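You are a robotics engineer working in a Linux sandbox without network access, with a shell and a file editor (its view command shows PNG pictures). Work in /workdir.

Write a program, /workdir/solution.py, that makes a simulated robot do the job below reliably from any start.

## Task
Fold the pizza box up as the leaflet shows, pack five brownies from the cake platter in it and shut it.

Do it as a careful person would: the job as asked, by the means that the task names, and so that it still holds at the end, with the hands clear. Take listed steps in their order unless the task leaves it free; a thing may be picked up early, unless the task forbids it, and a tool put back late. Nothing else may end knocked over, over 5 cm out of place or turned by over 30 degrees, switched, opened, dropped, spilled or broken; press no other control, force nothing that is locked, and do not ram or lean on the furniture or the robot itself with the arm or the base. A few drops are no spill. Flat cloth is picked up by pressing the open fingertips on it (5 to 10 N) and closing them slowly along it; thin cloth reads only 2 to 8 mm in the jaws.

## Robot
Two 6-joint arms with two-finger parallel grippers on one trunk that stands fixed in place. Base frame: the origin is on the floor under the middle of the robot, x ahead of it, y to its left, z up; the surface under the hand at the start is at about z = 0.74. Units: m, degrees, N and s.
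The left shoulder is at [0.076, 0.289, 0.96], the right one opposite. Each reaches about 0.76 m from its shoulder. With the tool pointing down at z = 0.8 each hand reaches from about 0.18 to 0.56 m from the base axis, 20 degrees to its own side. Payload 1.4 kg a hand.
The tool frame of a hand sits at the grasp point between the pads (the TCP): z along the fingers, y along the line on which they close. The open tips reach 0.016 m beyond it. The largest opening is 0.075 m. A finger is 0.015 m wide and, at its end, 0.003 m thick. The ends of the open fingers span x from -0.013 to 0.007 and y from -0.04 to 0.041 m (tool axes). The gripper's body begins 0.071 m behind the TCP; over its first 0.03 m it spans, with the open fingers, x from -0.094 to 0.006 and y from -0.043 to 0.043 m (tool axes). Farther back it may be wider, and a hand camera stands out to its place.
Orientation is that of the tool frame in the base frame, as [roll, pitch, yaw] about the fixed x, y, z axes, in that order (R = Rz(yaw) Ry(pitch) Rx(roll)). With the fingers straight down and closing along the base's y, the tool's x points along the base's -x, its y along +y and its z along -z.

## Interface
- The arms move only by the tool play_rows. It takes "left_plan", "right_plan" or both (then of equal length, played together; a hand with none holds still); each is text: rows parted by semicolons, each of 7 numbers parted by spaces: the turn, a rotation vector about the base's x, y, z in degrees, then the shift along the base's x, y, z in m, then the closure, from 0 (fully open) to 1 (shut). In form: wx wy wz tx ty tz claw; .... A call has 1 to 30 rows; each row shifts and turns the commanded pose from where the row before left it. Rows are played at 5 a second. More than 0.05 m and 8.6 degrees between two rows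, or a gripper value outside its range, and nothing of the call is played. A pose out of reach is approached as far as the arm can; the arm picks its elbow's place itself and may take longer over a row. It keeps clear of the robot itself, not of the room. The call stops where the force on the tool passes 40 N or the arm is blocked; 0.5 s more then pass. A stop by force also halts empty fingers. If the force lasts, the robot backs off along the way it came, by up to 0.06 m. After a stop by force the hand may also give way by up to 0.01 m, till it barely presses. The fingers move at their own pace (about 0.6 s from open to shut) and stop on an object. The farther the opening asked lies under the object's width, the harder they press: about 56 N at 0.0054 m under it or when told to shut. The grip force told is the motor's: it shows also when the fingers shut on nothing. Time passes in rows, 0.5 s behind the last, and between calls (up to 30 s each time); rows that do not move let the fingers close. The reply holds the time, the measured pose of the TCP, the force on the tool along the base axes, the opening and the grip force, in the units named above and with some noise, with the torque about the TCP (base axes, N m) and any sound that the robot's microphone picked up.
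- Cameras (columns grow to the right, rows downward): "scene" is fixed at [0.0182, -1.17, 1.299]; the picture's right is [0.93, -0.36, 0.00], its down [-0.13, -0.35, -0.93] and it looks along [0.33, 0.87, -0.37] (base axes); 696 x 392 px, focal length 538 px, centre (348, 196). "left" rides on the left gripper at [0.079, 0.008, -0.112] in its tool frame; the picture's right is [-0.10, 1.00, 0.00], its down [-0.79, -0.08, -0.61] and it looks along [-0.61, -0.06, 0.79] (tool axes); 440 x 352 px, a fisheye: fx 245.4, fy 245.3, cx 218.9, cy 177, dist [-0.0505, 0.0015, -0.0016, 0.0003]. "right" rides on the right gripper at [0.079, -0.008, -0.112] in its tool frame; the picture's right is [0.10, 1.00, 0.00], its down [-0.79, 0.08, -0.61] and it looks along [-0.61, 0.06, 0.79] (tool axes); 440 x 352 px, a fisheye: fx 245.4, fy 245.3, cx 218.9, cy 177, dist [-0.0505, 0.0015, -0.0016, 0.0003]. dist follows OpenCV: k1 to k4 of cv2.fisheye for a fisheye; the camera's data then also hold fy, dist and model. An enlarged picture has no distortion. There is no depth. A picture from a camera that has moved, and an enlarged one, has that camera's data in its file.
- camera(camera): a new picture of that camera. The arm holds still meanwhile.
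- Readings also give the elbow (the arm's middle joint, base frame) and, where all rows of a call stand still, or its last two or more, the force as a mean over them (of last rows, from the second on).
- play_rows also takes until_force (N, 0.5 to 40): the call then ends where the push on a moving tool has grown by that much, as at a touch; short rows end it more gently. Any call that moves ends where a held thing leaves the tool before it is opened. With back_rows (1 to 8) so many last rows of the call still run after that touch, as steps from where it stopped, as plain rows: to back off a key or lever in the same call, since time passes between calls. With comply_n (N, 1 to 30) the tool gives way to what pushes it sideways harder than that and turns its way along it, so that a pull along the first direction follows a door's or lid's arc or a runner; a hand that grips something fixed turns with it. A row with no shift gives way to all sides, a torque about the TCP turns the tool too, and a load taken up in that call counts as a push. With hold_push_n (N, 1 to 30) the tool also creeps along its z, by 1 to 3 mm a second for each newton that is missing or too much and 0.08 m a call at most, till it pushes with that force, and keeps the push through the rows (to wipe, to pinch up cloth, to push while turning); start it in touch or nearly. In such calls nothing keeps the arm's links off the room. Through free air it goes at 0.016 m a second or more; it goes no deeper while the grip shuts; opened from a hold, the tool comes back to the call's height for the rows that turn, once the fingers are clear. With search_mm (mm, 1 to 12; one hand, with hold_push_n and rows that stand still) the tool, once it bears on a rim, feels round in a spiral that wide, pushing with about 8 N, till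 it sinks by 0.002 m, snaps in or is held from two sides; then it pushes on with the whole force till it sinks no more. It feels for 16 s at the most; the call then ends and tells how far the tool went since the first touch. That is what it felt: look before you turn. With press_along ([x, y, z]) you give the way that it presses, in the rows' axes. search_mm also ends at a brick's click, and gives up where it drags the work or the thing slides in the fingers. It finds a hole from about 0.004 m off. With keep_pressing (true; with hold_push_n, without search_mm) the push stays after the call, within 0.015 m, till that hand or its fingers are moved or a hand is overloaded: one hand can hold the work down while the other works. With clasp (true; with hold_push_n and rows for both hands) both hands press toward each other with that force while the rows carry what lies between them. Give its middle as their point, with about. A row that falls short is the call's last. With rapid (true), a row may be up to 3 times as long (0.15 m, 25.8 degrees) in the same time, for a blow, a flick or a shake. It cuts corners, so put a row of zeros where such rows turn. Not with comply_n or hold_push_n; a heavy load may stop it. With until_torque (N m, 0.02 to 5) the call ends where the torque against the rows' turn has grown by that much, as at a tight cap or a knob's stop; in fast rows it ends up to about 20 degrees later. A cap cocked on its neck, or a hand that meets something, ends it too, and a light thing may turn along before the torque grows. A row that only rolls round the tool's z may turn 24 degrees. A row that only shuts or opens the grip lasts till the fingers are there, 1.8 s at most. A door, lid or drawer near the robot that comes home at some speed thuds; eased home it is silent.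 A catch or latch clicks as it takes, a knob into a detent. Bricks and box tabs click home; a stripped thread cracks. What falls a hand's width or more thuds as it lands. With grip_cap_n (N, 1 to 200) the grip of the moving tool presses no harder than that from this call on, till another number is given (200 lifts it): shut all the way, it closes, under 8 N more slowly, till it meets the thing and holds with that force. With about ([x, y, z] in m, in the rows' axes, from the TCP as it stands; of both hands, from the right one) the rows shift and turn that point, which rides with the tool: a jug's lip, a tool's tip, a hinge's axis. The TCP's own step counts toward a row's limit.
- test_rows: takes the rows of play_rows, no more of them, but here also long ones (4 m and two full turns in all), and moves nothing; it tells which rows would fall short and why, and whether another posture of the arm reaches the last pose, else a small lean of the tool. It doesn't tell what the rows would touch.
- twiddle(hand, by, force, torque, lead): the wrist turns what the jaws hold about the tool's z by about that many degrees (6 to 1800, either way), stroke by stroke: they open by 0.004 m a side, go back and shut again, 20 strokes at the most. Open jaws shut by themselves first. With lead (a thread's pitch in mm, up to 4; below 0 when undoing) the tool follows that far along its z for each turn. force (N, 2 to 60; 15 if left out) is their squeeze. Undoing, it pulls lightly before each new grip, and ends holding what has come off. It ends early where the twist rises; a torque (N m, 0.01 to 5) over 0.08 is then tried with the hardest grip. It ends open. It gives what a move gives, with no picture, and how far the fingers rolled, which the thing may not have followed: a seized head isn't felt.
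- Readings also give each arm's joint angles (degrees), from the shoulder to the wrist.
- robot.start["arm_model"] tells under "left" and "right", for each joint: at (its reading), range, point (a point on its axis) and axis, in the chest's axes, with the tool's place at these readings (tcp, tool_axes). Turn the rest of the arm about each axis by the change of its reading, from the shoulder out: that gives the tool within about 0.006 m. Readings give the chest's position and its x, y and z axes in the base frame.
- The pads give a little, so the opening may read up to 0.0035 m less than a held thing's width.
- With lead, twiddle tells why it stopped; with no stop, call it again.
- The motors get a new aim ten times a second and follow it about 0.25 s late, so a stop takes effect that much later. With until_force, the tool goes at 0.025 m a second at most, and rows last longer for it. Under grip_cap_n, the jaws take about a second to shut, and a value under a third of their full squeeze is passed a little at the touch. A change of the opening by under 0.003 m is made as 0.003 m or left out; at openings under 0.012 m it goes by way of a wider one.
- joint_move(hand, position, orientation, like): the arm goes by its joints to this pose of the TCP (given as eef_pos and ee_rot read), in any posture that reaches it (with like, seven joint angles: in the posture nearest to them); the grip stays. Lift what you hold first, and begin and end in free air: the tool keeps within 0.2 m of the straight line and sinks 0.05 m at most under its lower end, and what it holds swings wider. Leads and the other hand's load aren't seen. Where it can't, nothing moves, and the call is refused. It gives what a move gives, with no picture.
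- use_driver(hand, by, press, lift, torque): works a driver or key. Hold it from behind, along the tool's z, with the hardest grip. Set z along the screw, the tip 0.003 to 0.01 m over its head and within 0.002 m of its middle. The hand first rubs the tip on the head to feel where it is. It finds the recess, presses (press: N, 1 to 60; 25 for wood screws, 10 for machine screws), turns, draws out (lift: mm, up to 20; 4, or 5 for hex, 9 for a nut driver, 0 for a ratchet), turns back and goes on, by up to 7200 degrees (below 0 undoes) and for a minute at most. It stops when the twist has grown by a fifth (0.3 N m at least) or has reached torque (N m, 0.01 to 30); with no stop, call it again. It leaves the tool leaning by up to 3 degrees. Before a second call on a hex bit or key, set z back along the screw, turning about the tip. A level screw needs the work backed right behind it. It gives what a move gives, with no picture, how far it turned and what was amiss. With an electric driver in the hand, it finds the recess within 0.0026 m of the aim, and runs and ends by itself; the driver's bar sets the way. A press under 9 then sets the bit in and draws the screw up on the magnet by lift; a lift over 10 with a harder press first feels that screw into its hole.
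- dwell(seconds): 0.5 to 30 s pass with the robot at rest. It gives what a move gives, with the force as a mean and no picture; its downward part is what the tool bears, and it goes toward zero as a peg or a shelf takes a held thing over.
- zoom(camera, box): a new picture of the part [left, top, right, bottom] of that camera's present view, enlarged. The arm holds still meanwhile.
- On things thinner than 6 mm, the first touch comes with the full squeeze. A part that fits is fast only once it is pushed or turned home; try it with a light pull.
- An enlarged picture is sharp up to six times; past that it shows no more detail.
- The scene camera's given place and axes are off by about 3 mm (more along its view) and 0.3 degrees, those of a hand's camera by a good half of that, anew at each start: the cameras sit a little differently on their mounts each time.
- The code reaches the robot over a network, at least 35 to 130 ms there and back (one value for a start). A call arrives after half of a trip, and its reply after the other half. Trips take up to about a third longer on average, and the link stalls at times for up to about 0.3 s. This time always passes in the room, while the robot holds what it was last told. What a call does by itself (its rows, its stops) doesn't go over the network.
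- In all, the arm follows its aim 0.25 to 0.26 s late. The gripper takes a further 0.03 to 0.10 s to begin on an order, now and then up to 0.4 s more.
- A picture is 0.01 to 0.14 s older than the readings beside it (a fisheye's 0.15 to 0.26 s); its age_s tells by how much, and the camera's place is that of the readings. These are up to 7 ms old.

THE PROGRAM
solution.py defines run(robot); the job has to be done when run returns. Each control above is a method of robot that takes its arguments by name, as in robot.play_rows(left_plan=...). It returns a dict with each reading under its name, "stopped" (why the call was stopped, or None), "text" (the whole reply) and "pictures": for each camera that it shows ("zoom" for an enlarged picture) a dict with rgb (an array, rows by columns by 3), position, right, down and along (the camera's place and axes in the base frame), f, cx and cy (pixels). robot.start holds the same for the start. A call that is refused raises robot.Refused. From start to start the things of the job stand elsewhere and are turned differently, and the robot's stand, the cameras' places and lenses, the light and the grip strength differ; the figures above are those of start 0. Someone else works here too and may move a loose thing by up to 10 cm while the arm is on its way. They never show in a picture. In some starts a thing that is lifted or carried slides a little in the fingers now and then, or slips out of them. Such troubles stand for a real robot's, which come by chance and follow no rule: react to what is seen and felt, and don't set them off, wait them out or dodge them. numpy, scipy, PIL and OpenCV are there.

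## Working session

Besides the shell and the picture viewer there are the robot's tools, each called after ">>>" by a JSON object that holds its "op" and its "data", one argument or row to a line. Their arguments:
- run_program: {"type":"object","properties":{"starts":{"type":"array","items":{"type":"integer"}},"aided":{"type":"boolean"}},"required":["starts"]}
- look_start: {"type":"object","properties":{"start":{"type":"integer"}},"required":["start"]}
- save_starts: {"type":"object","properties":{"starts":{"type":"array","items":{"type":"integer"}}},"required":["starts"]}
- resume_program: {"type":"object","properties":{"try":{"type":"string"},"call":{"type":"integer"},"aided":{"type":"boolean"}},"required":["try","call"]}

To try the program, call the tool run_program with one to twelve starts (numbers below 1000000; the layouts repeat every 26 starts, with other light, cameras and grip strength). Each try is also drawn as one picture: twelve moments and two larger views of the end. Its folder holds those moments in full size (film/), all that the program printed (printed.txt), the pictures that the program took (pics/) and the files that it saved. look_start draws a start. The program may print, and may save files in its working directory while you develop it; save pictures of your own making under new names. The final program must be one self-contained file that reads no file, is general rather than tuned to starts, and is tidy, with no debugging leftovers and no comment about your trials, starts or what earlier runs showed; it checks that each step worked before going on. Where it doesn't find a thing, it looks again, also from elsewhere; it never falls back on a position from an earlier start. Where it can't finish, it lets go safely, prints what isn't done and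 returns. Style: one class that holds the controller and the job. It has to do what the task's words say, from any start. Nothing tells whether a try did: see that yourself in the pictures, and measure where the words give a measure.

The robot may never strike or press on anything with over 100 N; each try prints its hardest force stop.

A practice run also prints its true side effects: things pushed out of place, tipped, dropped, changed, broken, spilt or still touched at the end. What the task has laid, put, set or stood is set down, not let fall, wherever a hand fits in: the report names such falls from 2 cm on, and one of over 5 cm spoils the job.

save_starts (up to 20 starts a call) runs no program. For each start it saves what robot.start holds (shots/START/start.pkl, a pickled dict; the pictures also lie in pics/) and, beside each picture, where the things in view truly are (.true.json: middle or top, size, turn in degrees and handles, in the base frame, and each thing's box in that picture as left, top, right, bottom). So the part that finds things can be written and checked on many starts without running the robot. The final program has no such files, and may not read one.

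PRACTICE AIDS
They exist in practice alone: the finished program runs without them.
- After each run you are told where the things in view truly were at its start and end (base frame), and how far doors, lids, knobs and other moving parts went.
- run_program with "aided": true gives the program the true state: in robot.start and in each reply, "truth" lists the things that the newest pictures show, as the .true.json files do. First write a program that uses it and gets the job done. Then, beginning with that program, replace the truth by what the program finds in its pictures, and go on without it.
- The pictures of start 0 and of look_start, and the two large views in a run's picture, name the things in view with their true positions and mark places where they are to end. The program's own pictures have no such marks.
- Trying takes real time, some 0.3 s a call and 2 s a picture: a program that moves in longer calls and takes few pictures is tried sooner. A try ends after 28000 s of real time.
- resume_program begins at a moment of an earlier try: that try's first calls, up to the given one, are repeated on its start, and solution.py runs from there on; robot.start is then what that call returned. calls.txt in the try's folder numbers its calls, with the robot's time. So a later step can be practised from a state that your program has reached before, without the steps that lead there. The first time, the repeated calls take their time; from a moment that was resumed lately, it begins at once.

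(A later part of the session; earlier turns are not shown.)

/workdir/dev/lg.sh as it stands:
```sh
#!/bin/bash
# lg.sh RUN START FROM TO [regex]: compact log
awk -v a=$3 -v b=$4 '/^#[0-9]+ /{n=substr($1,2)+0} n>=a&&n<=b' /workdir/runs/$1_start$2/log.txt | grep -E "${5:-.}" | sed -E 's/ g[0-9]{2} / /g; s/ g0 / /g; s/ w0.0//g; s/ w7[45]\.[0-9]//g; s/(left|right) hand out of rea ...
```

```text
truly, at the start (base frame, m): pizza box middle [0.351, -0.021, 0.741], turned 173.0 degrees; brownie middle [0.563, -0.164, 0.757], turned -88.0 degrees; pizza box inside top [0.351, -0.023, 0.743], turned 173.0 degrees; brownie middle [0.562, 0.069, 0.757], turned -87.0 degrees; brownie middle [0.562, -0.086, 0.757], turned -91.0 degrees; brownie middle [0.562, -0.241, 0.757], turned -87.0 degrees; brownie middle [0.561, -0.009, 0.757], turned -92.0 degrees; pizza box right front ear middle [0.246, 0.12, 0.741], turned to -0.0 degrees (shut 90.0, open 0.0); pizza box right side middle [0.23, -0.006, 0.741], turned to 0.0 degrees (shut 90.0, open 0.0); pizza box front wall middle [0.367, 0.105, 0.741], turned to -0.0 degrees (shut 90.0, open 0.0); pizza box lid flap middle [0.305, -0.385, 0.741], turned to 0.0 degrees (shut 90.0, open 0.0); pizza box wall top middle [0.371, 0.134, 0.741], turned to -0.0 degrees (shut 90.0, open 0.0); pizza box inner wall middle [0.374, 0.162, 0.741], turned to 0.0 degrees (shut 90.0, open 0.0); pizza box right back ear middle [0.214, -0.132, 0.741], turned to 0.0 degrees (shut 90.0, open 0.0); pizza box back wall middle [0.335, -0.148, 0.741], turned to -0.0 degrees (shut 90.0, open 0.0); pizza box right lid wing middle [0.208, -0.258, 0.741], turned to 0.0 degrees (shut 90.0, open 0.0)
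truly, at the end (base frame, m): pizza box middle [0.367, 0.012, 0.742], turned 180.0 degrees; brownie middle [0.563, -0.164, 0.757], turned -88.0 degrees; pizza box inside top [0.367, 0.011, 0.743], turned 180.0 degrees; brownie middle [0.562, 0.069, 0.757], turned -87.0 degrees; brownie middle [0.562, -0.086, 0.757], turned -91.0 degrees; brownie middle [0.562, -0.241, 0.757], turned -87.0 degrees; brownie middle [0.561, -0.009, 0.757], turned -92.0 degrees; pizza box inner wall middle [0.368, 0.195, 0.752], turned to 11.0 degrees (shut 90.0, open 0.0); pizza box right side middle [0.265, 0.013, 0.766], turned to 76.5 degrees (shut 90.0, open 0.0); pizza box wall top middle [0.368, 0.168, 0.742], turned to 10.3 degrees (shut 90.0, open 0.0); pizza box front wall middle [0.368, 0.14, 0.742], turned to -0.0 degrees (shut 90.0, open 0.0); pizza box right front ear middle [0.263, 0.14, 0.766], turned to -4.9 degrees (shut 90.0, open 0.0); pizza box right back ear middle [0.262, -0.114, 0.766], turned to -4.9 degrees (shut 90.0, open 0.0); pizza box left front ear middle [0.473, 0.139, 0.766], turned to -4.4 degrees (shut 90.0, open 0.0); pizza box back wall middle [0.367, -0.115, 0.742], turned to -0.0 degrees (shut 90.0, open 0.0); pizza box left side middle [0.47, 0.012, 0.766], turned to 75.3 degrees (shut 90.0, open 0.0)
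truly, parts that move: pizza box right front ear turns from 90 (shut) to 0 (open) degrees: -0 at the start, -15.3 to -0 on the way, -4.9 at the end; pizza box right side turns from 90 (shut) to 0 (open) degrees: 0 at the start, 0 to 144.8 on the way, 76.5 at the end; pizza box front wall turns from 90 (shut) to 0 (open) degrees: -0 at the start, -0.1 to 0.4 on the way, -0 at the end; pizza box lid flap turns from 90 (shut) to 0 (open) degrees: 0 at the start, 0 to 0 on the way, 0 at the end; pizza box wall top turns from 90 (shut) to 0 (open) degrees: -0 at the start, -0 to 30 on the way, 10.3 at the end; pizza box inner wall turns from 90 (shut) to 0 (open) degrees: 0 at the start, 0 to 33.1 on the way, 11 at the end; pizza box right back ear turns from 90 (shut) to 0 (open) degrees: 0 at the start, -15.4 to 0.7 on the way, -4.9 at the end; pizza box back wall turns from 90 (shut) to 0 (open) degrees: -0 at the start, -0.3 to 0.8 on the way, -0 at the end
stage1 #14 t23; stage2 #114 t204; stage3 #143 t264; MARK end #143 t264 nFE=-5 nS=76 WT=10 IW=11 nBE=-5 fS=75 fFE=-4 fBE=-5;

start 14: the program ran to its end; ended at 145 s after 76 calls; force stops 1, the hardest at 40 N; side effects: none; picture: runs/058_start14/film.png
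truly, at the start (base frame, m): pizza box middle [0.338, -0.104, 0.741], turned 168.0 degrees; brownie middle [0.561, -0.089, 0.757], turned -90.0 degrees; pizza box inside top [0.338, -0.105, 0.743], turned 168.0 degrees; brownie middle [0.563, -0.244, 0.757], turned -86.0 degrees; brownie middle [0.561, 0.066, 0.757], turned -86.0 degrees; brownie middle [0.563, -0.167, 0.757], turned -87.0 degrees; brownie middle [0.56, -0.012, 0.757], turned -91.0 degrees; pizza box right front ear middle [0.246, 0.047, 0.741], turned to -0.0 degrees (shut 90.0, open 0.0); pizza box front wall middle [0.366, 0.021, 0.741], turned to -0.0 degrees (shut 90.0, open 0.0); pizza box wall top middle [0.372, 0.049, 0.741], turned to -0.0 degrees (shut 90.0, open 0.0); pizza box inner wall middle [0.378, 0.077, 0.741], turned to 0.0 degrees (shut 90.0, open 0.0); pizza box right side middle [0.219, -0.078, 0.741], turned to 0.0 degrees (shut 90.0, open 0.0); pizza box back wall middle [0.311, -0.228, 0.741], turned to -0.0 degrees (shut 90.0, open 0.0); pizza box right back ear middle [0.192, -0.202, 0.741], turned to 0.0 degrees (shut 90.0, open 0.0); pizza box lid middle [0.285, -0.347, 0.741], turned to -0.0 degrees (shut 90.0, open 0.0); pizza box left back ear middle [0.431, -0.254, 0.741], turned to 0.0 degrees (shut 90.0, open 0.0)
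truly, at the end (base frame, m): pizza box middle [0.321, -0.101, 0.742], turned 169.0 degrees; brownie middle [0.561, -0.089, 0.757], turned -90.0 degrees; pizza box inside top [0.32, -0.103, 0.743], turned 169.0 degrees; brownie middle [0.563, -0.244, 0.757], turned -86.0 degrees; brownie middle [0.561, 0.066, 0.757], turned -86.0 degrees; brownie middle [0.563, -0.167, 0.757], turned -87.0 degrees; brownie middle [0.56, -0.012, 0.757], turned -91.0 degrees; pizza box left side middle [0.438, -0.123, 0.753], turned to 25.7 degrees (shut 90.0, open 0.0); pizza box left back ear middle [0.414, -0.248, 0.753], turned to 0.0 degrees (shut 90.0, open 0.0); pizza box left front ear middle [0.462, 0.002, 0.753], turned to 0.0 degrees (shut 90.0, open 0.0); cake platter middle [0.561, -0.089, 0.743], turned -89.0 degrees; pizza box back wall middle [0.297, -0.226, 0.742], turned to -0.0 degrees (shut 90.0, open 0.0); pizza box front wall middle [0.344, 0.024, 0.742], turned to 0.1 degrees (shut 90.0, open 0.0); pizza box wall top middle [0.35, 0.053, 0.742], turned to -0.0 degrees (shut 90.0, open 0.0); pizza box inner wall middle [0.355, 0.08, 0.742], turned to -0.0 degrees (shut 90.0, open 0.0); pizza box right side middle [0.2, -0.078, 0.742], turned to 0.0 degrees (shut 90.0, open 0.0)
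truly, parts that move: pizza box right front ear turns from 90 (shut) to 0 (open) degrees: -0 at the start, -0 to -0 on the way, -0 at the end; pizza box front wall turns from 90 (shut) to 0 (open) degrees: -0 at the start, -0 to 0.1 on the way, 0.1 at the end; pizza box wall top turns from 90 (shut) to 0 (open) degrees: -0 at the start, -0 to -0 on the way, -0 at the end; pizza box inner wall turns from 90 (shut) to 0 (open) degrees: 0 at the start, 0 to 0 on the way, -0 at the end; pizza box right side turns from 90 (shut) to 0 (open) degrees: 0 at the start, 0 to 0 on the way, 0 at the end; pizza box back wall turns from 90 (shut) to 0 (open) degrees: -0 at the start, -0 to -0 on the way, -0 at the end; pizza box right back ear turns from 90 (shut) to 0 (open) degrees: 0 at the start, 0 to 0 on the way, 0 at the end; pizza box lid turns from 90 (shut) to 0 (open) degrees: -0 at the start, -0 to -0 on the way, -0 at the end
stage1 #14 t23; GIVEUP the far side does not stay up
MARK end #76 t145 fS=26;

start 22: the program ran to its end; ended at 313 s after 172 calls; force stops 0; side effects: none; picture: runs/058_start22/film.png
truly, at the start (base frame, m): pizza box middle [0.32, 0.05, 0.741], turned 170.0 degrees; brownie middle [0.516, 0.11, 0.757], turned -87.0 degrees; pizza box inside top [0.32, 0.048, 0.743], turned 170.0 degrees; brownie middle [0.516, -0.122, 0.757], turned -88.0 degrees; brownie middle [0.515, -0.2, 0.757], turned -87.0 degrees; brownie middle [0.515, -0.045, 0.757], turned -91.0 degrees; brownie middle [0.514, 0.033, 0.757], turned -92.0 degrees; pizza box right side middle [0.199, 0.07, 0.741], turned to 0.0 degrees (shut 90.0, open 0.0); pizza box right front ear middle [0.221, 0.196, 0.741], turned to -0.0 degrees (shut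 90.0, open 0.0); pizza box front wall middle [0.341, 0.175, 0.741], turned to -0.0 degrees (shut 90.0, open 0.0); pizza box wall top middle [0.346, 0.204, 0.741], turned to -0.0 degrees (shut 90.0, open 0.0); pizza box lid flap middle [0.258, -0.312, 0.741], turned to 0.0 degrees (shut 90.0, open 0.0); pizza box inner wall middle [0.351, 0.231, 0.741], turned to 0.0 degrees (shut 90.0, open 0.0); pizza box right back ear middle [0.178, -0.055, 0.741], turned to 0.0 degrees (shut 90.0, open 0.0); pizza box back wall middle [0.298, -0.076, 0.741], turned to -0.0 degrees (shut 90.0, open 0.0); pizza box left side middle [0.44, 0.029, 0.741], turned to 0.0 degrees (shut 90.0, open 0.0)
truly, at the end (base frame, m): pizza box middle [0.336, 0.043, 0.742], turned 173.0 degrees; brownie middle [0.516, 0.11, 0.757], turned -87.0 degrees; pizza box inside top [0.336, 0.042, 0.743], turned 173.0 degrees; brownie middle [0.516, -0.122, 0.757], turned -88.0 degrees; brownie middle [0.515, -0.2, 0.757], turned -87.0 degrees; brownie middle [0.515, -0.045, 0.757], turned -91.0 degrees; brownie middle [0.514, 0.033, 0.757], turned -92.0 degrees; pizza box inner wall middle [0.358, 0.225, 0.751], turned to 21.4 degrees (shut 90.0, open 0.0); pizza box wall top middle [0.355, 0.198, 0.742], turned to 0.2 degrees (shut 90.0, open 0.0); pizza box front wall middle [0.351, 0.17, 0.742], turned to -0.0 degrees (shut 90.0, open 0.0); pizza box right front ear middle [0.248, 0.182, 0.766], turned to -1.4 degrees (shut 90.0, open 0.0); pizza box left front ear middle [0.456, 0.157, 0.766], turned to -5.7 degrees (shut 90.0, open 0.0); pizza box right side middle [0.234, 0.055, 0.766], turned to 75.0 degrees (shut 90.0, open 0.0); pizza box left side middle [0.438, 0.031, 0.766], turned to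 76.2 degrees (shut 90.0, open 0.0); pizza box lid flap middle [0.293, -0.321, 0.742], turned to 0.0 degrees (shut 90.0, open 0.0); pizza box back wall middle [0.321, -0.083, 0.742], turned to -0.0 degrees (shut 90.0, open 0.0)
truly, parts that move: pizza box right side turns from 90 (shut) to 0 (open) degrees: 0 at the start, 0 to 140.7 on the way, 75 at the end; pizza box right front ear turns from 90 (shut) to 0 (open) degrees: -0 at the start, -4.8 to 0.2 on the way, -1.4 at the end; pizza box front wall turns from 90 (shut) to 0 (open) degrees: -0 at the start, -0.1 to 1.5 on the way, -0 at the end; pizza box wall top turns from 90 (shut) to 0 (open) degrees: -0 at the start, -0 to 12.4 on the way, 0.2 at the end; pizza box lid flap turns from 90 (shut) to 0 (open) degrees: 0 at the start, 0 to 0 on the way, 0 at the end; pizza box inner wall turns from 90 (shut) to 0 (open) degrees: 0 at the start, 0 to 50.6 on the way, 21.4 at the end; pizza box right back ear turns from 90 (shut) to 0 (open) degrees: 0 at the start, -8.8 to 0.1 on the way, -1.1 at the end; pizza box back wall turns from 90 (shut) to 0 (open) degrees: -0 at the start, -1.7 to 0.5 on the way, -0 at the end
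stage1 #14 t23; stage2 #144 t254; stage3 #172 t313; MARK end #172 t313 nS=75 IW=21 fS=76 fBE=-6 fFE=-6;

start 6: the program ran to its end; ended at 279 s after 146 calls; force stops 0; side effects: none; picture: runs/058_start6/film.png
truly, at the start (base frame, m): pizza box middle [0.28, -0.1, 0.741], turned -169.0 degrees; brownie middle [0.515, -0.095, 0.757], turned -91.0 degrees; pizza box inside top [0.28, -0.102, 0.743], turned -169.0 degrees; brownie middle [0.514, -0.017, 0.757], turned -92.0 degrees; brownie middle [0.516, 0.06, 0.757], turned -87.0 degrees; brownie middle [0.515, -0.25, 0.757], turned -87.0 degrees; brownie middle [0.516, -0.172, 0.757], turned -88.0 degrees; pizza box back wall middle [0.305, -0.225, 0.741], turned to -0.0 degrees (shut 90.0, open 0.0); pizza box lid middle [0.329, -0.344, 0.741], turned to 0.0 degrees (shut 90.0, open 0.0); pizza box right back ear middle [0.185, -0.248, 0.741], turned to 0.0 degrees (shut 90.0, open 0.0); pizza box right lid wing middle [0.219, -0.37, 0.741], turned to 0.0 degrees (shut 90.0, open 0.0); pizza box left back ear middle [0.424, -0.2, 0.741], turned to 0.0 degrees (shut 90.0, open 0.0); pizza box left lid wing middle [0.439, -0.326, 0.741], turned to 0.0 degrees (shut 90.0, open 0.0); pizza box right side middle [0.16, -0.124, 0.741], turned to 0.0 degrees (shut 90.0, open 0.0); pizza box left side middle [0.4, -0.076, 0.741], turned to 0.0 degrees (shut 90.0, open 0.0); pizza box lid flap middle [0.351, -0.46, 0.741], turned to 0.0 degrees (shut 90.0, open 0.0)
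truly, at the end (base frame, m): pizza box middle [0.358, -0.064, 0.742], turned 173.0 degrees; brownie middle [0.521, -0.095, 0.757], turned -91.0 degrees; pizza box inside top [0.357, -0.065, 0.743], turned 173.0 degrees; brownie middle [0.519, -0.017, 0.757], turned -92.0 degrees; brownie middle [0.521, 0.06, 0.757], turned -87.0 degrees; brownie middle [0.52, -0.25, 0.757], turned -87.0 degrees; brownie middle [0.522, -0.172, 0.757], turned -88.0 degrees; pizza box inner wall middle [0.379, 0.117, 0.752], turned to 23.3 degrees (shut 90.0, open 0.0); pizza box wall top middle [0.376, 0.092, 0.742], turned to 1.5 degrees (shut 90.0, open 0.0); pizza box front wall middle [0.372, 0.063, 0.742], turned to -0.0 degrees (shut 90.0, open 0.0); pizza box right front ear middle [0.269, 0.075, 0.766], turned to -4.1 degrees (shut 90.0, open 0.0); pizza box right side middle [0.256, -0.051, 0.766], turned to 76.2 degrees (shut 90.0, open 0.0); pizza box left front ear middle [0.477, 0.051, 0.766], turned to -6.8 degrees (shut 90.0, open 0.0); pizza box right back ear middle [0.239, -0.177, 0.766], turned to -4.2 degrees (shut 90.0, open 0.0); pizza box left side middle [0.459, -0.075, 0.767], turned to 77.6 degrees (shut 90.0, open 0.0); pizza box back wall middle [0.343, -0.19, 0.742], turned to -0.0 degrees (shut 90.0, open 0.0)
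truly, parts that move: pizza box back wall turns from 90 (shut) to 0 (open) degrees: -0 at the start, -1.3 to 0.4 on the way, -0 at the end; pizza box lid turns from 90 (shut) to 0 (open) degrees: 0 at the start, 0 to 0 on the way, 0 at the end; pizza box right back ear turns from 90 (shut) to 0 (open) degrees: 0 at the start, -4.3 to 0.3 on the way, -4.2 at the end; pizza box right lid wing turns from 90 (shut) to 0 (open) degrees: 0 at the start, 0 to 0 on the way, 0 at the end; pizza box left back ear turns from 90 (shut) to 0 (open) degrees: 0 at the start, -17.7 to 0 on the way, -6.9 at the end; pizza box left lid wing turns from 90 (shut) to 0 (open) degrees: 0 at the start, 0 to 0 on the way, 0 at the end; pizza box right side turns from 90 (shut) to 0 (open) degrees: 0 at the start, 0 to 144.1 on the way, 76.2 at the end; pizza box left side turns from 90 (shut) to 0 (open) degrees: 0 at the start, 0 to 145.5 on the way, 77.6 at the end
stage1 #14 t24; stage2 #90 t169; stage3 #146 t279; MARK end #146 t279 nBE=-4 fBE=-7 nS=76 fS=78 IW=23 fFE=-7 nFE=-4;

start 1: the program ran to its end; ended at 190 s after 101 calls; force stops 1, the hardest at 44 N; side effects: none; picture: runs/058_start1/film.png
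truly, at the start (base frame, m): pizza box middle [0.325, -0.022, 0.741], turned 175.0 degrees; brownie middle [0.565, 0.005, 0.757], turned -91.0 degrees; pizza box inside top [0.325, -0.024, 0.743], turned 175.0 degrees; brownie middle [0.564, 0.083, 0.757], turned -92.0 degrees; brownie middle [0.566, -0.072, 0.757], turned -88.0 degrees; brownie middle [0.566, 0.16, 0.757], turned -87.0 degrees; brownie middle [0.565, -0.15, 0.757], turned -87.0 degrees; pizza box inner wall middle [0.341, 0.162, 0.741], turned to 0.0 degrees (shut 90.0, open 0.0); pizza box wall top middle [0.338, 0.133, 0.741], turned to -0.0 degrees (shut 90.0, open 0.0); pizza box front wall middle [0.336, 0.105, 0.741], turned to -0.0 degrees (shut 90.0, open 0.0); pizza box left front ear middle [0.457, 0.094, 0.741], turned to -0.0 degrees (shut 90.0, open 0.0); pizza box right front ear middle [0.214, 0.115, 0.741], turned to -0.0 degrees (shut 90.0, open 0.0); pizza box back wall middle [0.314, -0.149, 0.741], turned to -0.0 degrees (shut 90.0, open 0.0); pizza box lid middle [0.304, -0.27, 0.741], turned to 0.0 degrees (shut 90.0, open 0.0); pizza box right back ear middle [0.193, -0.138, 0.741], turned to 0.0 degrees (shut 90.0, open 0.0); pizza box left back ear middle [0.436, -0.159, 0.741], turned to 0.0 degrees (shut 90.0, open 0.0)
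truly, at the end (base frame, m): pizza box middle [0.376, 0.017, 0.742], turned -177.0 degrees; brownie middle [0.565, 0.005, 0.757], turned -91.0 degrees; pizza box inside top [0.376, 0.015, 0.743], turned -177.0 degrees; brownie middle [0.564, 0.083, 0.757], turned -92.0 degrees; brownie middle [0.566, -0.072, 0.757], turned -88.0 degrees; brownie middle [0.566, 0.16, 0.757], turned -87.0 degrees; brownie middle [0.565, -0.15, 0.757], turned -87.0 degrees; pizza box inner wall middle [0.367, 0.2, 0.751], turned to 19.9 degrees (shut 90.0, open 0.0); pizza box wall top middle [0.368, 0.173, 0.742], turned to 1.1 degrees (shut 90.0, open 0.0); pizza box right side middle [0.274, 0.012, 0.766], turned to 76.2 degrees (shut 90.0, open 0.0); pizza box front wall middle [0.37, 0.144, 0.742], turned to -0.0 degrees (shut 90.0, open 0.0); pizza box right front ear middle [0.266, 0.139, 0.766], turned to -2.6 degrees (shut 90.0, open 0.0); pizza box right back ear middle [0.279, -0.115, 0.766], turned to -2.7 degrees (shut 90.0, open 0.0); pizza box left front ear middle [0.474, 0.15, 0.766], turned to -4.3 degrees (shut 90.0, open 0.0); pizza box back wall middle [0.382, -0.11, 0.742], turned to -0.0 degrees (shut 90.0, open 0.0); pizza box left side middle [0.479, 0.022, 0.766], turned to 75.9 degrees (shut 90.0, open 0.0)
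truly, parts that move: pizza box inner wall turns from 90 (shut) to 0 (open) degrees: 0 at the start, 0 to 48.4 on the way, 19.9 at the end; pizza box wall top turns from 90 (shut) to 0 (open) degrees: -0 at the start, -0 to 13.6 on the way, 1.1 at the end; pizza box front wall turns from 90 (shut) to 0 (open) degrees: -0 at the start, -0.1 to 1 on the way, -0 at the end; pizza box left front ear turns from 90 (shut) to 0 (open) degrees: -0 at the start, -14.3 to -0 on the way, -4.3 at the end; pizza box right front ear turns from 90 (shut) to 0 (open) degrees: -0 at the start, -12.9 to -0 on the way, -2.6 at the end; pizza box back wall turns from 90 (shut) to 0 (open) degrees: -0 at the start, -1.4 to 0.1 on the way, -0 at the end; pizza box lid turns from 90 (shut) to 0 (open) degrees: 0 at the start, 0 to 0 on the way, 0 at the end; pizza box right back ear turns from 90 (shut) to 0 (open) degrees: 0 at the start, -13 to 0 on the way, -2.7 at the end
stage1 #14 t24; stage2 #74 t134; stage3 #101 t190; MARK end #101 t190 IW=20 fFE=-4 nFE=-3 nBE=-3 fBE=-4 fS=76 nS=76;

start 20: the program ran to its end; ended at 335 s after 173 calls; force stops 0; side effects: none; picture: runs/058_start20/film.png
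truly, at the start (base frame, m): pizza box middle [0.376, 0.053, 0.741], turned -179.0 degrees; brownie middle [0.615, -0.15, 0.757], turned -87.0 degrees; pizza box inside top [0.376, 0.051, 0.743], turned -179.0 degrees; brownie middle [0.616, 0.16, 0.757], turned -87.0 degrees; brownie middle [0.616, -0.072, 0.757], turned -88.0 degrees; brownie middle [0.614, 0.083, 0.757], turned -92.0 degrees; brownie middle [0.615, 0.005, 0.757], turned -91.0 degrees; pizza box right front ear middle [0.251, 0.178, 0.741], turned to -0.0 degrees (shut 90.0, open 0.0); pizza box front wall middle [0.373, 0.18, 0.741], turned to -0.0 degrees (shut 90.0, open 0.0); pizza box wall top middle [0.373, 0.209, 0.741], turned to -0.0 degrees (shut 90.0, open 0.0); pizza box right side middle [0.254, 0.05, 0.741], turned to 0.0 degrees (shut 90.0, open 0.0); pizza box inner wall middle [0.372, 0.237, 0.741], turned to 0.0 degrees (shut 90.0, open 0.0); pizza box lid flap middle [0.382, -0.314, 0.741], turned to 0.0 degrees (shut 90.0, open 0.0); pizza box left front ear middle [0.495, 0.182, 0.741], turned to -0.0 degrees (shut 90.0, open 0.0); pizza box left side middle [0.498, 0.055, 0.741], turned to 0.0 degrees (shut 90.0, open 0.0); pizza box right back ear middle [0.256, -0.076, 0.741], turned to 0.0 degrees (shut 90.0, open 0.0)
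truly, at the end (base frame, m): pizza box middle [0.364, -0.007, 0.742], turned 178.0 degrees; brownie middle [0.615, -0.15, 0.757], turned -87.0 degrees; pizza box inside top [0.364, -0.008, 0.743], turned 178.0 degrees; brownie middle [0.616, 0.16, 0.757], turned -87.0 degrees; brownie middle [0.616, -0.072, 0.757], turned -88.0 degrees; brownie middle [0.614, 0.083, 0.757], turned -92.0 degrees; brownie middle [0.615, 0.005, 0.757], turned -91.0 degrees; pizza box inner wall middle [0.37, 0.175, 0.754], turned to 23.3 degrees (shut 90.0, open 0.0); pizza box wall top middle [0.369, 0.15, 0.742], turned to 4.1 degrees (shut 90.0, open 0.0); pizza box front wall middle [0.368, 0.121, 0.742], turned to -0.0 degrees (shut 90.0, open 0.0); pizza box right front ear middle [0.265, 0.124, 0.766], turned to -1.0 degrees (shut 90.0, open 0.0); pizza box left front ear middle [0.472, 0.117, 0.766], turned to -2.5 degrees (shut 90.0, open 0.0); pizza box right side middle [0.261, -0.003, 0.766], turned to 74.7 degrees (shut 90.0, open 0.0); pizza box left side middle [0.467, -0.01, 0.766], turned to 76.1 degrees (shut 90.0, open 0.0); pizza box lid flap middle [0.351, -0.373, 0.742], turned to 0.0 degrees (shut 90.0, open 0.0); pizza box right lid wing middle [0.243, -0.255, 0.742], turned to 0.6 degrees (shut 90.0, open 0.0)
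truly, parts that move: pizza box right front ear turns from 90 (shut) to 0 (open) degrees: -0 at the start, -10.5 to -0 on the way, -1 at the end; pizza box front wall turns from 90 (shut) to 0 (open) degrees: -0 at the start, -0.1 to 1 on the way, -0 at the end; pizza box wall top turns from 90 (shut) to 0 (open) degrees: -0 at the start, -0 to 16.2 on the way, 4.1 at the end; pizza box right side turns from 90 (shut) to 0 (open) degrees: 0 at the start, 0 to 139.7 on the way, 74.7 at the end; pizza box inner wall turns from 90 (shut) to 0 (open) degrees: 0 at the start, -0.1 to 54.3 on the way, 23.3 at the end; pizza box lid flap turns from 90 (shut) to 0 (open) degrees: 0 at the start, 0 to 0 on the way, 0 at the end; pizza box left front ear turns from 90 (shut) to 0 (open) degrees: -0 at the start, -12.2 to 1.2 on the way, -2.5 at the end; pizza box left side turns from 90 (shut) to 0 (open) degrees: 0 at the start, 0 to 143.1 on the way, 76.1 at the end
stage1 #16 t26; stage2 #132 t253; stage3 #173 t335; MARK end #173 t335 WT=4 nS=75 IW=23 fFE=-2 fS=76 fBE=-3;
```

```bash
cd /workdir; for n in 0 4 25 13 9 15 2 14 22 6 1 20; do echo "== $n"; grep -h "PINCH\|GRIP" runs/058_start$n/log.txt | cut -c1-130; done; cat /tmp/w5.out
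```

```text
== 0
PINCH nS r from 0 est -0 inset 17 cap 20 rows 9 to 18 est 17
PINCH nS r from 18 est 17 inset 13 cap 8 rows 5 to 30 est 30
GRIP nS from 30 True w2.2
PINCH fS r from 1 est 0 inset 17 cap 10 rows 5 to 12 est 8
PINCH fS r from 12 est 7 inset 13 cap 5 rows 5 to 20 est 19
GRIP fS from 20 True w2.2
PINCH IW l from 0 est 0 inset 9 cap 10 rows 9 to 0 est -3
PINCH IW l from 0 est -4 inset 9 cap 14 rows 5 to 8 est 40
== 4
PINCH nS l from 0 est -0 inset 13 cap 20 rows 5 to 2 est -0
PINCH nS l from 2 est -0 inset 9 cap 14 rows 9 to 17 est 14
PINCH nS l from 17 est 14 inset 13 cap 12 rows 9 to 30 est 26
GRIP nS from 30 False w30.0
GRIP nS from 39 True w2.2
PINCH fS r from 0 est 0 inset 17 cap 20 rows 9 to 11 est 7
PINCH fS r from 11 est 7 inset 9 cap 10 rows 5 to 20 est 18
GRIP fS from 20 True w2.5
PINCH IW l from 0 est 0 inset 17 cap 14 rows 5 to 0 est -3
PINCH IW l from 0 est -5 inset 17 cap 10 rows 9 to 9 est 6
PINCH IW l from 9 est 5 inset 9 cap 20 rows 9 to 19 est 11
PINCH IW l from 19 est 11 inset 17 cap 12 rows 9 to 28 est 19
== 25
PINCH nS r from 0 est -0 inset 9 cap 10 rows 5 to 5 est 3
PINCH nS r from 5 est 3 inset 13 cap 10 rows 9 to 18 est 15
PINCH nS r from 18 est 16 inset 9 cap 5 rows 9 to 29 est 27
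GRIP nS from 29 False w30.3
GRIP nS from 42 True w2.0
PINCH fS r from 1 est -0 inset 9 cap 10 rows 5 to 0 est 11
== 13
PINCH nS r from 0 est -0 inset 17 cap 14 rows 9 to 16 est 13
PINCH nS r from 16 est 14 inset 17 cap 8 rows 5 to 28 est 26
GRIP nS from 28 True w2.0
PINCH fS r from 1 est -0 inset 17 cap 20 rows 9 to 1 est -1
PINCH fS r from 1 est -1 inset 13 cap 14 rows 9 to 8 est 6
PINCH fS r from 8 est 6 inset 17 cap 14 rows 5 to 20 est 20
GRIP fS from 20 True w2.0
GRIP fS from 59 True w2.4
PINCH IW l from 0 est 0 inset 17 cap 10 rows 9 to 8 est 1
PINCH IW l from 8 est -0 inset 17 cap 20 rows 9 to 14 est 5
PINCH IW l from 14 est 4 inset 17 cap 20 rows 5 to 21 est 12
== 9
PINCH fS l from 0 est -0 inset 9 cap 20 rows 5 to 5 est 4
PINCH fS l from 5 est 4 inset 9 cap 20 rows 9 to 5 est 4
PINCH fS l from 5 est 4 inset 13 cap 14 rows 9 to 12 est 11
PINCH fS l from 12 est 11 inset 9 cap 5 rows 9 to 20 est 20
GRIP fS from 20 False w29.8
GRIP fS from 42 True w3.0
PINCH nS r from 1 est 0 inset 17 cap 14 rows 9 to 18 est 18
GRIP nS from 18 True w1.9
PINCH IW l from -0 est 0 inset 17 cap 20 rows 5 to 9 est 4
PINCH IW l from 9 est 3 inset 9 cap 14 rows 9 to 16 est 9
PINCH IW l from 16 est 8 inset 17 cap 12 rows 9 to 23 est 14
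== 15
PINCH nS l from 0 est -0 inset 17 cap 10 rows 5 to 6 est 3
PINCH nS l from 6 est 3 inset 17 cap 10 rows 9 to 24 est 20
GRIP nS from 24 True w2.2
PINCH fS l from 1 est -0 inset 9 cap 14 rows 5 to 1 est 2
PINCH fS l from 1 est 1 inset 9 cap 10 rows 9 to 7 est 6
PINCH fS l from 7 est 6 inset 17 cap 20 rows 5 to 21 est 22
GRIP fS from 21 True w2.2
GRIP fS from 58 True w2.5
PINCH IW l from 0 est 0 inset 13 cap 14 rows 5 to 8 est 2
PINCH IW l from 8 est 1 inset 17 cap 10 rows 5 to 15 est 7
PINCH IW l from 15 est 6 inset 9 cap 10 rows 9 to 22 est 14
== 2
PINCH fS r from 0 est -0 inset 17 cap 14 rows 9 to 17 est 15
PINCH fS r from 17 est 15 inset 13 cap 12 rows 5 to 28 est 27
GRIP fS from 28 False w29.7
GRIP fS from 42 True w3.2
PINCH nS l from 1 est 0 inset 9 cap 10 rows 9 to 1 est -0
PINCH nS l from 1 est -1 inset 17 cap 10 rows 9 to 1 est -1
PINCH nS l from 1 est -1 inset 9 cap 20 rows 5 to 15 est 14
PINCH nS l from 15 est 13 inset 17 cap 8 rows 5 to 29 est 29
GRIP nS from 29 True w2.1
PINCH IW l from 0 est 0 inset 17 cap 10 rows 5 to 10 est 5
PINCH IW l from 10 est 5 inset 13 cap 14 rows 9 to 15 est 9
PINCH IW l from 15 est 9 inset 13 cap 12 rows 9 to 21 est 14
== 14
PINCH fS r from 0 est -0 inset 13 cap 14 rows 9 to 0 est -2
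PINCH fS r from 0 est -2 inset 13 cap 10 rows 5 to 0 est -3
PINCH fS r from 0 est -3 inset 13 cap 10 rows 9 to 0 est -2
PINCH fS r from 0 est -2 inset 17 cap 20 rows 9 to 5 est 2
PINCH fS r from 5 est 3 inset 17 cap 10 rows 9 to 15 est 12
PINCH fS r from 15 est 13 inset 9 cap 12 rows 5 to 26 est 24
== 22
PINCH fS r from 0 est -0 inset 9 cap 20 rows 5 to 14 est 12
PINCH fS r from 14 est 11 inset 17 cap 8 rows 5 to 23 est 22
GRIP fS from 23 False w30.0
GRIP fS from 40 True w2.2
GRIP fS from 77 True w2.0
PINCH nS r from 1 est 0 inset 13 cap 20 rows 9 to 0 est -1
GRIP fS from 77 True w2.0
PINCH nS r from 0 est 1 inset 17 cap 10 rows 5 to 5 est 2
GRIP fS from 77 True w2.0
PINCH nS r from 5 est 6 inset 9 cap 10 rows 9 to 19 est 13
PINCH nS r from 19 est 13 inset 9 cap 8 rows 5 to 28 est 20
GRIP nS from 28 True w2.8
PINCH IW l from 0 est 0 inset 13 cap 20 rows 9 to 10 est 6
PINCH IW l from 10 est 5 inset 9 cap 10 rows 5 to 16 est 10
PINCH IW l from 16 est 10 inset 13 cap 8 rows 5 to 22 est 14
== 6
PINCH fS r from 0 est -0 inset 9 cap 10 rows 5 to 2 est 0
PINCH fS r from 2 est 0 inset 13 cap 14 rows 5 to 15 est 12
PINCH fS r from 15 est 13 inset 13 cap 8 rows 9 to 20 est 19
GRIP fS from 20 True w2.1
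PINCH nS r from 0 est -0 inset 13 cap 10 rows 5 to 8 est 7
PINCH nS r from 8 est 6 inset 17 cap 20 rows 9 to 24 est 21
GRIP nS from 24 True w2.1
PINCH IW l from 0 est 0 inset 17 cap 14 rows 9 to 2 est -1
PINCH IW l from 2 est -2 inset 13 cap 14 rows 5 to 9 est 4
PINCH IW l from 9 est 4 inset 17 cap 10 rows 9 to 14 est 8
PINCH IW l from 14 est 8 inset 9 cap 8 rows 9 to 17 est 11
PINCH IW l from 17 est 11 inset 17 cap 12 rows 9 to 25 est 18
== 1
PINCH fS r from 0 est -0 inset 13 cap 14 rows 5 to 6 est 3
PINCH fS r from 6 est 3 inset 17 cap 14 rows 5 to 22 est 19
GRIP fS from 22 True w2.2
PINCH nS r from 0 est 0 inset 13 cap 20 rows 9 to 17 est 18
GRIP nS from 17 True w2.2
PINCH IW l from 0 est 0 inset 13 cap 20 rows 5 to 8 est 4
PINCH IW l from 8 est 3 inset 17 cap 20 rows 5 to 14 est 9
PINCH IW l from 14 est 8 inset 13 cap 12 rows 9 to 21 est 14
== 20
PINCH nS l from 0 est -0 inset 13 cap 10 rows 5 to 0 est -1
PINCH nS l from 0 est -1 inset 9 cap 10 rows 5 to 4 est 2
PINCH nS l from 4 est 2 inset 9 cap 10 rows 5 to 15 est 13
PINCH nS l from 15 est 13 inset 9 cap 8 rows 9 to 29 est 29
GRIP nS from 29 True w3.4
PINCH fS l from 1 est -0 inset 17 cap 10 rows 5 to 9 est 10
PINCH fS l from 9 est 10 inset 9 cap 5 rows 9 to 10 est 12
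PINCH fS l from 10 est 12 inset 9 cap 5 rows 9 to 16 est 16
PINCH fS l from 16 est 17 inset 13 cap 12 rows 9 to 20 est 22
GRIP fS from 20 True w2.3
PINCH IW l from 0 est 0 inset 13 cap 14 rows 9 to 7 est 1
PINCH IW l from 7 est -0 inset 13 cap 10 rows 5 to 13 est 5
PINCH IW l from 13 est 5 inset 9 cap 14 rows 5 to 19 est 10
PINCH IW l from 19 est 10 inset 9 cap 12 rows 9 to 27 est 19
seeds to 51
0 38s [  0.7   0.4  77.2  62.2  52.9 106.3   0.8  16.2]
1 77s [  0.9   0.5  79.9  64.9  57.6 105.5   0.9  16.6]
2 118s [ 0.8  0.4 71.2 65.3 40.  99.2  0.5 14.9]
3 165s [ 1.4  0.7 79.1 67.5 52.5 96.5  0.6 15.8]
4 217s [ 0.8  0.4 70.2 59.1 44.1 96.2  0.5 15.2]
5 276s [ 1.4  0.7 79.5 69.3 54.6 99.5  0.4 14.9]
6 324s [  1.2   0.6  82.   65.6  52.5 101.7   0.6  15.9]
7 365s [  1.2   0.6  84.5  65.2  52.5 103.8   0.4  15.2]
8 399s [  0.9   0.5  77.5  64.   43.  104.2   0.4  15. ]
9 440s [  1.1   0.6  80.   60.8  54.3 102.2   0.4  15. ]
10 477s [  1.2   0.6  83.4  67.4  54.2 105.8   0.4  15.6]
11 519s [  1.5   0.7  83.   71.2  48.5 102.3   0.2  14.3]
12 560s [ 1.4  0.7 80.1 69.3 44.5 98.5  0.2 14.5]
13 604s [  1.6   0.7  84.9  72.   47.8 100.8   0.2  14.8]
14 648s [  1.4   0.7  84.2  70.5  46.4 100.8   0.2  15.1]
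15 685s [  1.4   0.7  88.   69.1  57.  108.1   0.4  15.7]
16 718s [  1.1   0.6  84.6  64.9  40.  101.7   0.2  14.9]
17 757s [  1.8   0.8  88.4  77.1  56.7 104.9   0.2  14.5]
18 789s [ 1.6  0.8 83.4 73.4 55.3 99.9  0.3 15.3]
19 828s [  1.6   0.8  84.3  74.1  52.5 102.3   0.3  15.1]
20 868s [  1.4   0.7  85.3  72.7  46.4 103.5   0.2  14.4]
21 901s [ 1.3  0.6 81.2 68.  44.7 99.6  0.3 14.9]
22 941s [  1.1   0.6  80.8  67.3  45.5 104.    0.4  15.3]
23 975s [ 1.8  0.8 84.4 76.3 51.2 99.8  0.2 14.3]
24 1003s [  1.9   0.8  84.9  76.5  55.7 100.5   0.1  13.8]
25 1039s [ 1.4  0.7 80.5 68.8 49.4 98.8  0.2 14.4]
26 1081s [  1.5   0.7  83.6  74.5  52.9 101.1   0.3  14.9]
27 1118s [  1.6   0.7  84.8  76.   46.9 102.2   0.3  15.1]
28 1162s [  1.4   0.7  84.2  71.   51.8 103.8   0.3  15.2]
29 1200s [  1.4   0.7  85.1  70.3  48.3 101.9   0.2  14.7]
30 1239s [  1.6   0.7  84.7  70.6  54.5 100.    0.2  14.8]
31 1276s [  1.8   0.8  86.5  74.2  56.5 104.    0.2  14.8]
32 1312s [  1.4   0.7  87.4  70.8  49.8 106.1   0.2  15.2]
33 1346s [  1.4   0.6  83.   71.8  43.6 100.2   0.2  14.5]
34 1389s [  1.7   0.8  87.6  73.6  45.9 100.9   0.1  14.2]
35 1424s [  1.8   0.8  88.4  76.8  52.  103.    0.2  14.7]
36 1454s [  1.2   0.6  82.2  65.5  41.9 101.    0.2  14.5]
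37 1487s [  1.2   0.6  83.1  67.1  52.2 106.6   0.4  15.9]
38 1518s [ 1.4  0.6 80.9 67.7 45.6 99.2  0.2 14.5]
39 1550s [  1.4   0.7  86.7  71.9  51.9 105.4   0.3  15.3]
40 1582s [  1.5   0.7  87.3  68.7  47.8 101.3   0.2  15.1]
```

View /workdir/runs/058_start25/film.png

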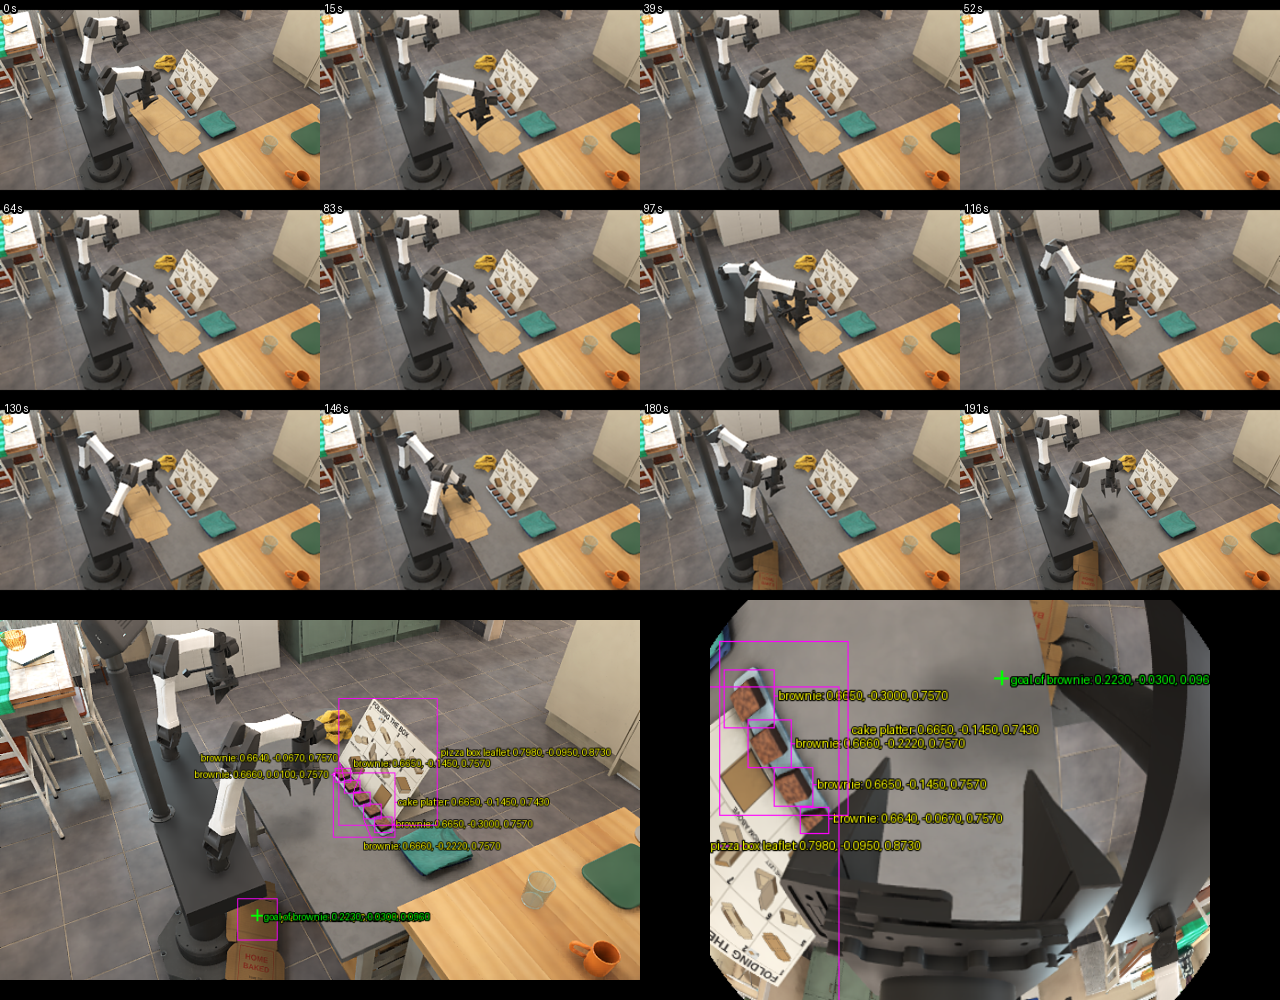

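```bash
cd /workdir; W=170 dev/lg.sh 058 25 55 100 | cut -c1-190
```

```text
#55 grip_side |l -109,1,60 w66.0 F-1,3,0 
#56 grip_side |l -110,-4,26 w66.0 F1,-1,1 
#57 grip_side B467,-180,10.0 nS=80 |l -96,5,11 w8.5 g4 F-1,0,4 
#58 grip_side B464,-180,9.0 nS=89 |l -95,8,10 w2.0 F-2,3,-0 
#59 grip_side B465,-182,9.0 |l -92,3,13 w2.0 F1,-3,6 
GRIP nS from 42 True w2.0
PLAN take_alon s-0 [376. 0. 14.] l near side 0 [-90. -25. 0.]
#60 take_alon B380,-13,13.0 tilt2 nS=88 FW=2 BW=-2 fFE=2 |l -149,178,17 w2.0 F1,-2,3 
#61 twist_sid B378,-8,16.0 tilt4 nS=143 nFE=-13 FW=0 nBE=-13 BW=1 fS=4 |l -85,-2,15 w2.4 F-0,-1,4 
#62 twist_sid B372,-5,14.0 tilt1 nS=91 nFE=-3 nBE=-3 BW=-1 fS=1 |l -96,1,15 w2.0 F0,-1,2 
PLAN take_alon s7 [352. 0. 0.] l far side 0.07 [-90. 0. 0.]
#63 take_alon B350,-8,0.0 tilt1 |l -113,25,16 w2.0 F-0,-3,2 
#64 release B350,-8,0.0 nS=76 |l -96,1,97 w30.3 F0,0,-1 
#65 twist_sid SEE l ok 0.90 116 est 354,-7,0.3 nS~76(76)±1 nFE~-15(-3)±12 nBE~-16(-3)±2
PLAN arrange s10 - r far side -0.07 [90. 0. 0.]
#66 arrange fW=1 |r 121,-65,91 w66.6 F-1,1,0 
#67 arrange SEE r ok 0.81 147 est 353,-5,0.4 nS~76(76)±1 nFE~-7(-3)±3 nBE~-16(-3)±2
#68 pinch |r 123,-67,18 w66.6 F1,1,0 
#69 pinch |r 120,-71,13 w66.6 F0,-0,0 
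#70 pinch |r 118,-70,13 w66.6 F-0,0,0 
#71 pinch |r 123,-69,3 w66.3 F1,1,17 
#72 pinch |r 122,-69,2 w66.6 g1 F-1,1,25 
#73 pinch |r 118,-67,2 w58.1 g8 F1,0,23 
#74 pinch fS=0 |r 110,-67,18 w47.6 F2,-0,14 OOR other 0.002
#75 pinch |r 118,-68,25 w68.7 F2,-0,15 OOR other 0.028
#76 give_way |l -92,54,120 w30.3 F1,-2,0 
#77 pinch B328,-15,-1.0 |r 58,-96,31 F-2,-1,1 
#78 pinch |r 118,-71,75 F-1,-1,0 
#79 pinch SEE r ok 0.73 122 est 336,-11,-0.2 fS~11(0)±5 nS~76(76)±2 nFE~-6(-3)±2 nBE~-16(-3)±2
PINCH fS r from 1 est -0 inset 9 cap 10 rows 5 to 0 est 11
PLAN arrange s11 - r far side -0.035 [90. 0. 0.]
#80 arrange |r 115,-35,80 F3,1,1 
#81 arrange SEE r ok 0.81 123 est 334,-12,-0.3 nS~77(76)±2 nFE~-5(-3)±2 nBE~-16(-3)±2
#82 pinch |r 123,-37,12 w66.6 F1,1,-0 
#83 pinch |r 122,-34,12 w66.6 F1,-0,-0 
#84 pinch |r 119,-36,10 w66.6 F1,2,0 
MISS r 6
#85 pinch |r 121,-34,3 w66.6 F2,1,19 
#86 pinch |r 120,-36,2 w67.0 g1 F-1,0,26 
#87 pinch B329,-15,-1.0 |r 117,-35,2 w59.5 F1,-0,24 
#88 pinch B328,-15,-1.0 fS=10 |r 110,-34,18 w44.9 F1,-0,18 OOR other 0.002
#89 pinch |r 116,-35,25 w68.7 F-1,1,19 OOR other 0.013
#90 give_way |l -73,110,140 w30.3 F1,-2,1 
#91 pinch B280,-36,-1.0 tilt24 fS=9 |r 55,-70,22 F-2,-3,-0 
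#92 pinch B180,-35,-170.0 tilt114 |r 119,-36,73 F-1,-0,0 
#93 pinch B194,-38,-178.0 tilt128 SEE r FAIL 0.00 0 anew est 334,-12,-0.3 fS~13(9)±12 nS~77(76)±2 nFE~-5(-3)±2 nBE~-16(-3)±2
#94 overhead B224,-29,159.0 tilt150 |r -53,-89,195 F1,0,0 
#95 pinch SEE r FAIL 0.00 0 anew est 334,-12,-0.3 fS~13(9)±12 nS~77(76)±2 nFE~-5(-3)±2 nBE~-16(-3)±2
#96 overhead B224,-28,159.0 tilt150 |r -35,-240,215 F1,1,0 
#97 pinch SEE r FAIL 0.00 0 anew est 334,-12,-0.3 fS~13(9)±12 nS~77(76)±2 nFE~-5(-3)±2 nBE~-16(-3)±2
#98 park |l -36,460,223 w73.1 F-1,-1,-2 
#99 overhead |r -40,9,184 F-0,-1,0 
#100 pinch SEE r FAIL 0.00 0 anew est 334,-12,-0.3 fS~13(9)±12 nS~77(76)±2 nFE~-5(-3)±2 nBE~-16(-3)±2
```

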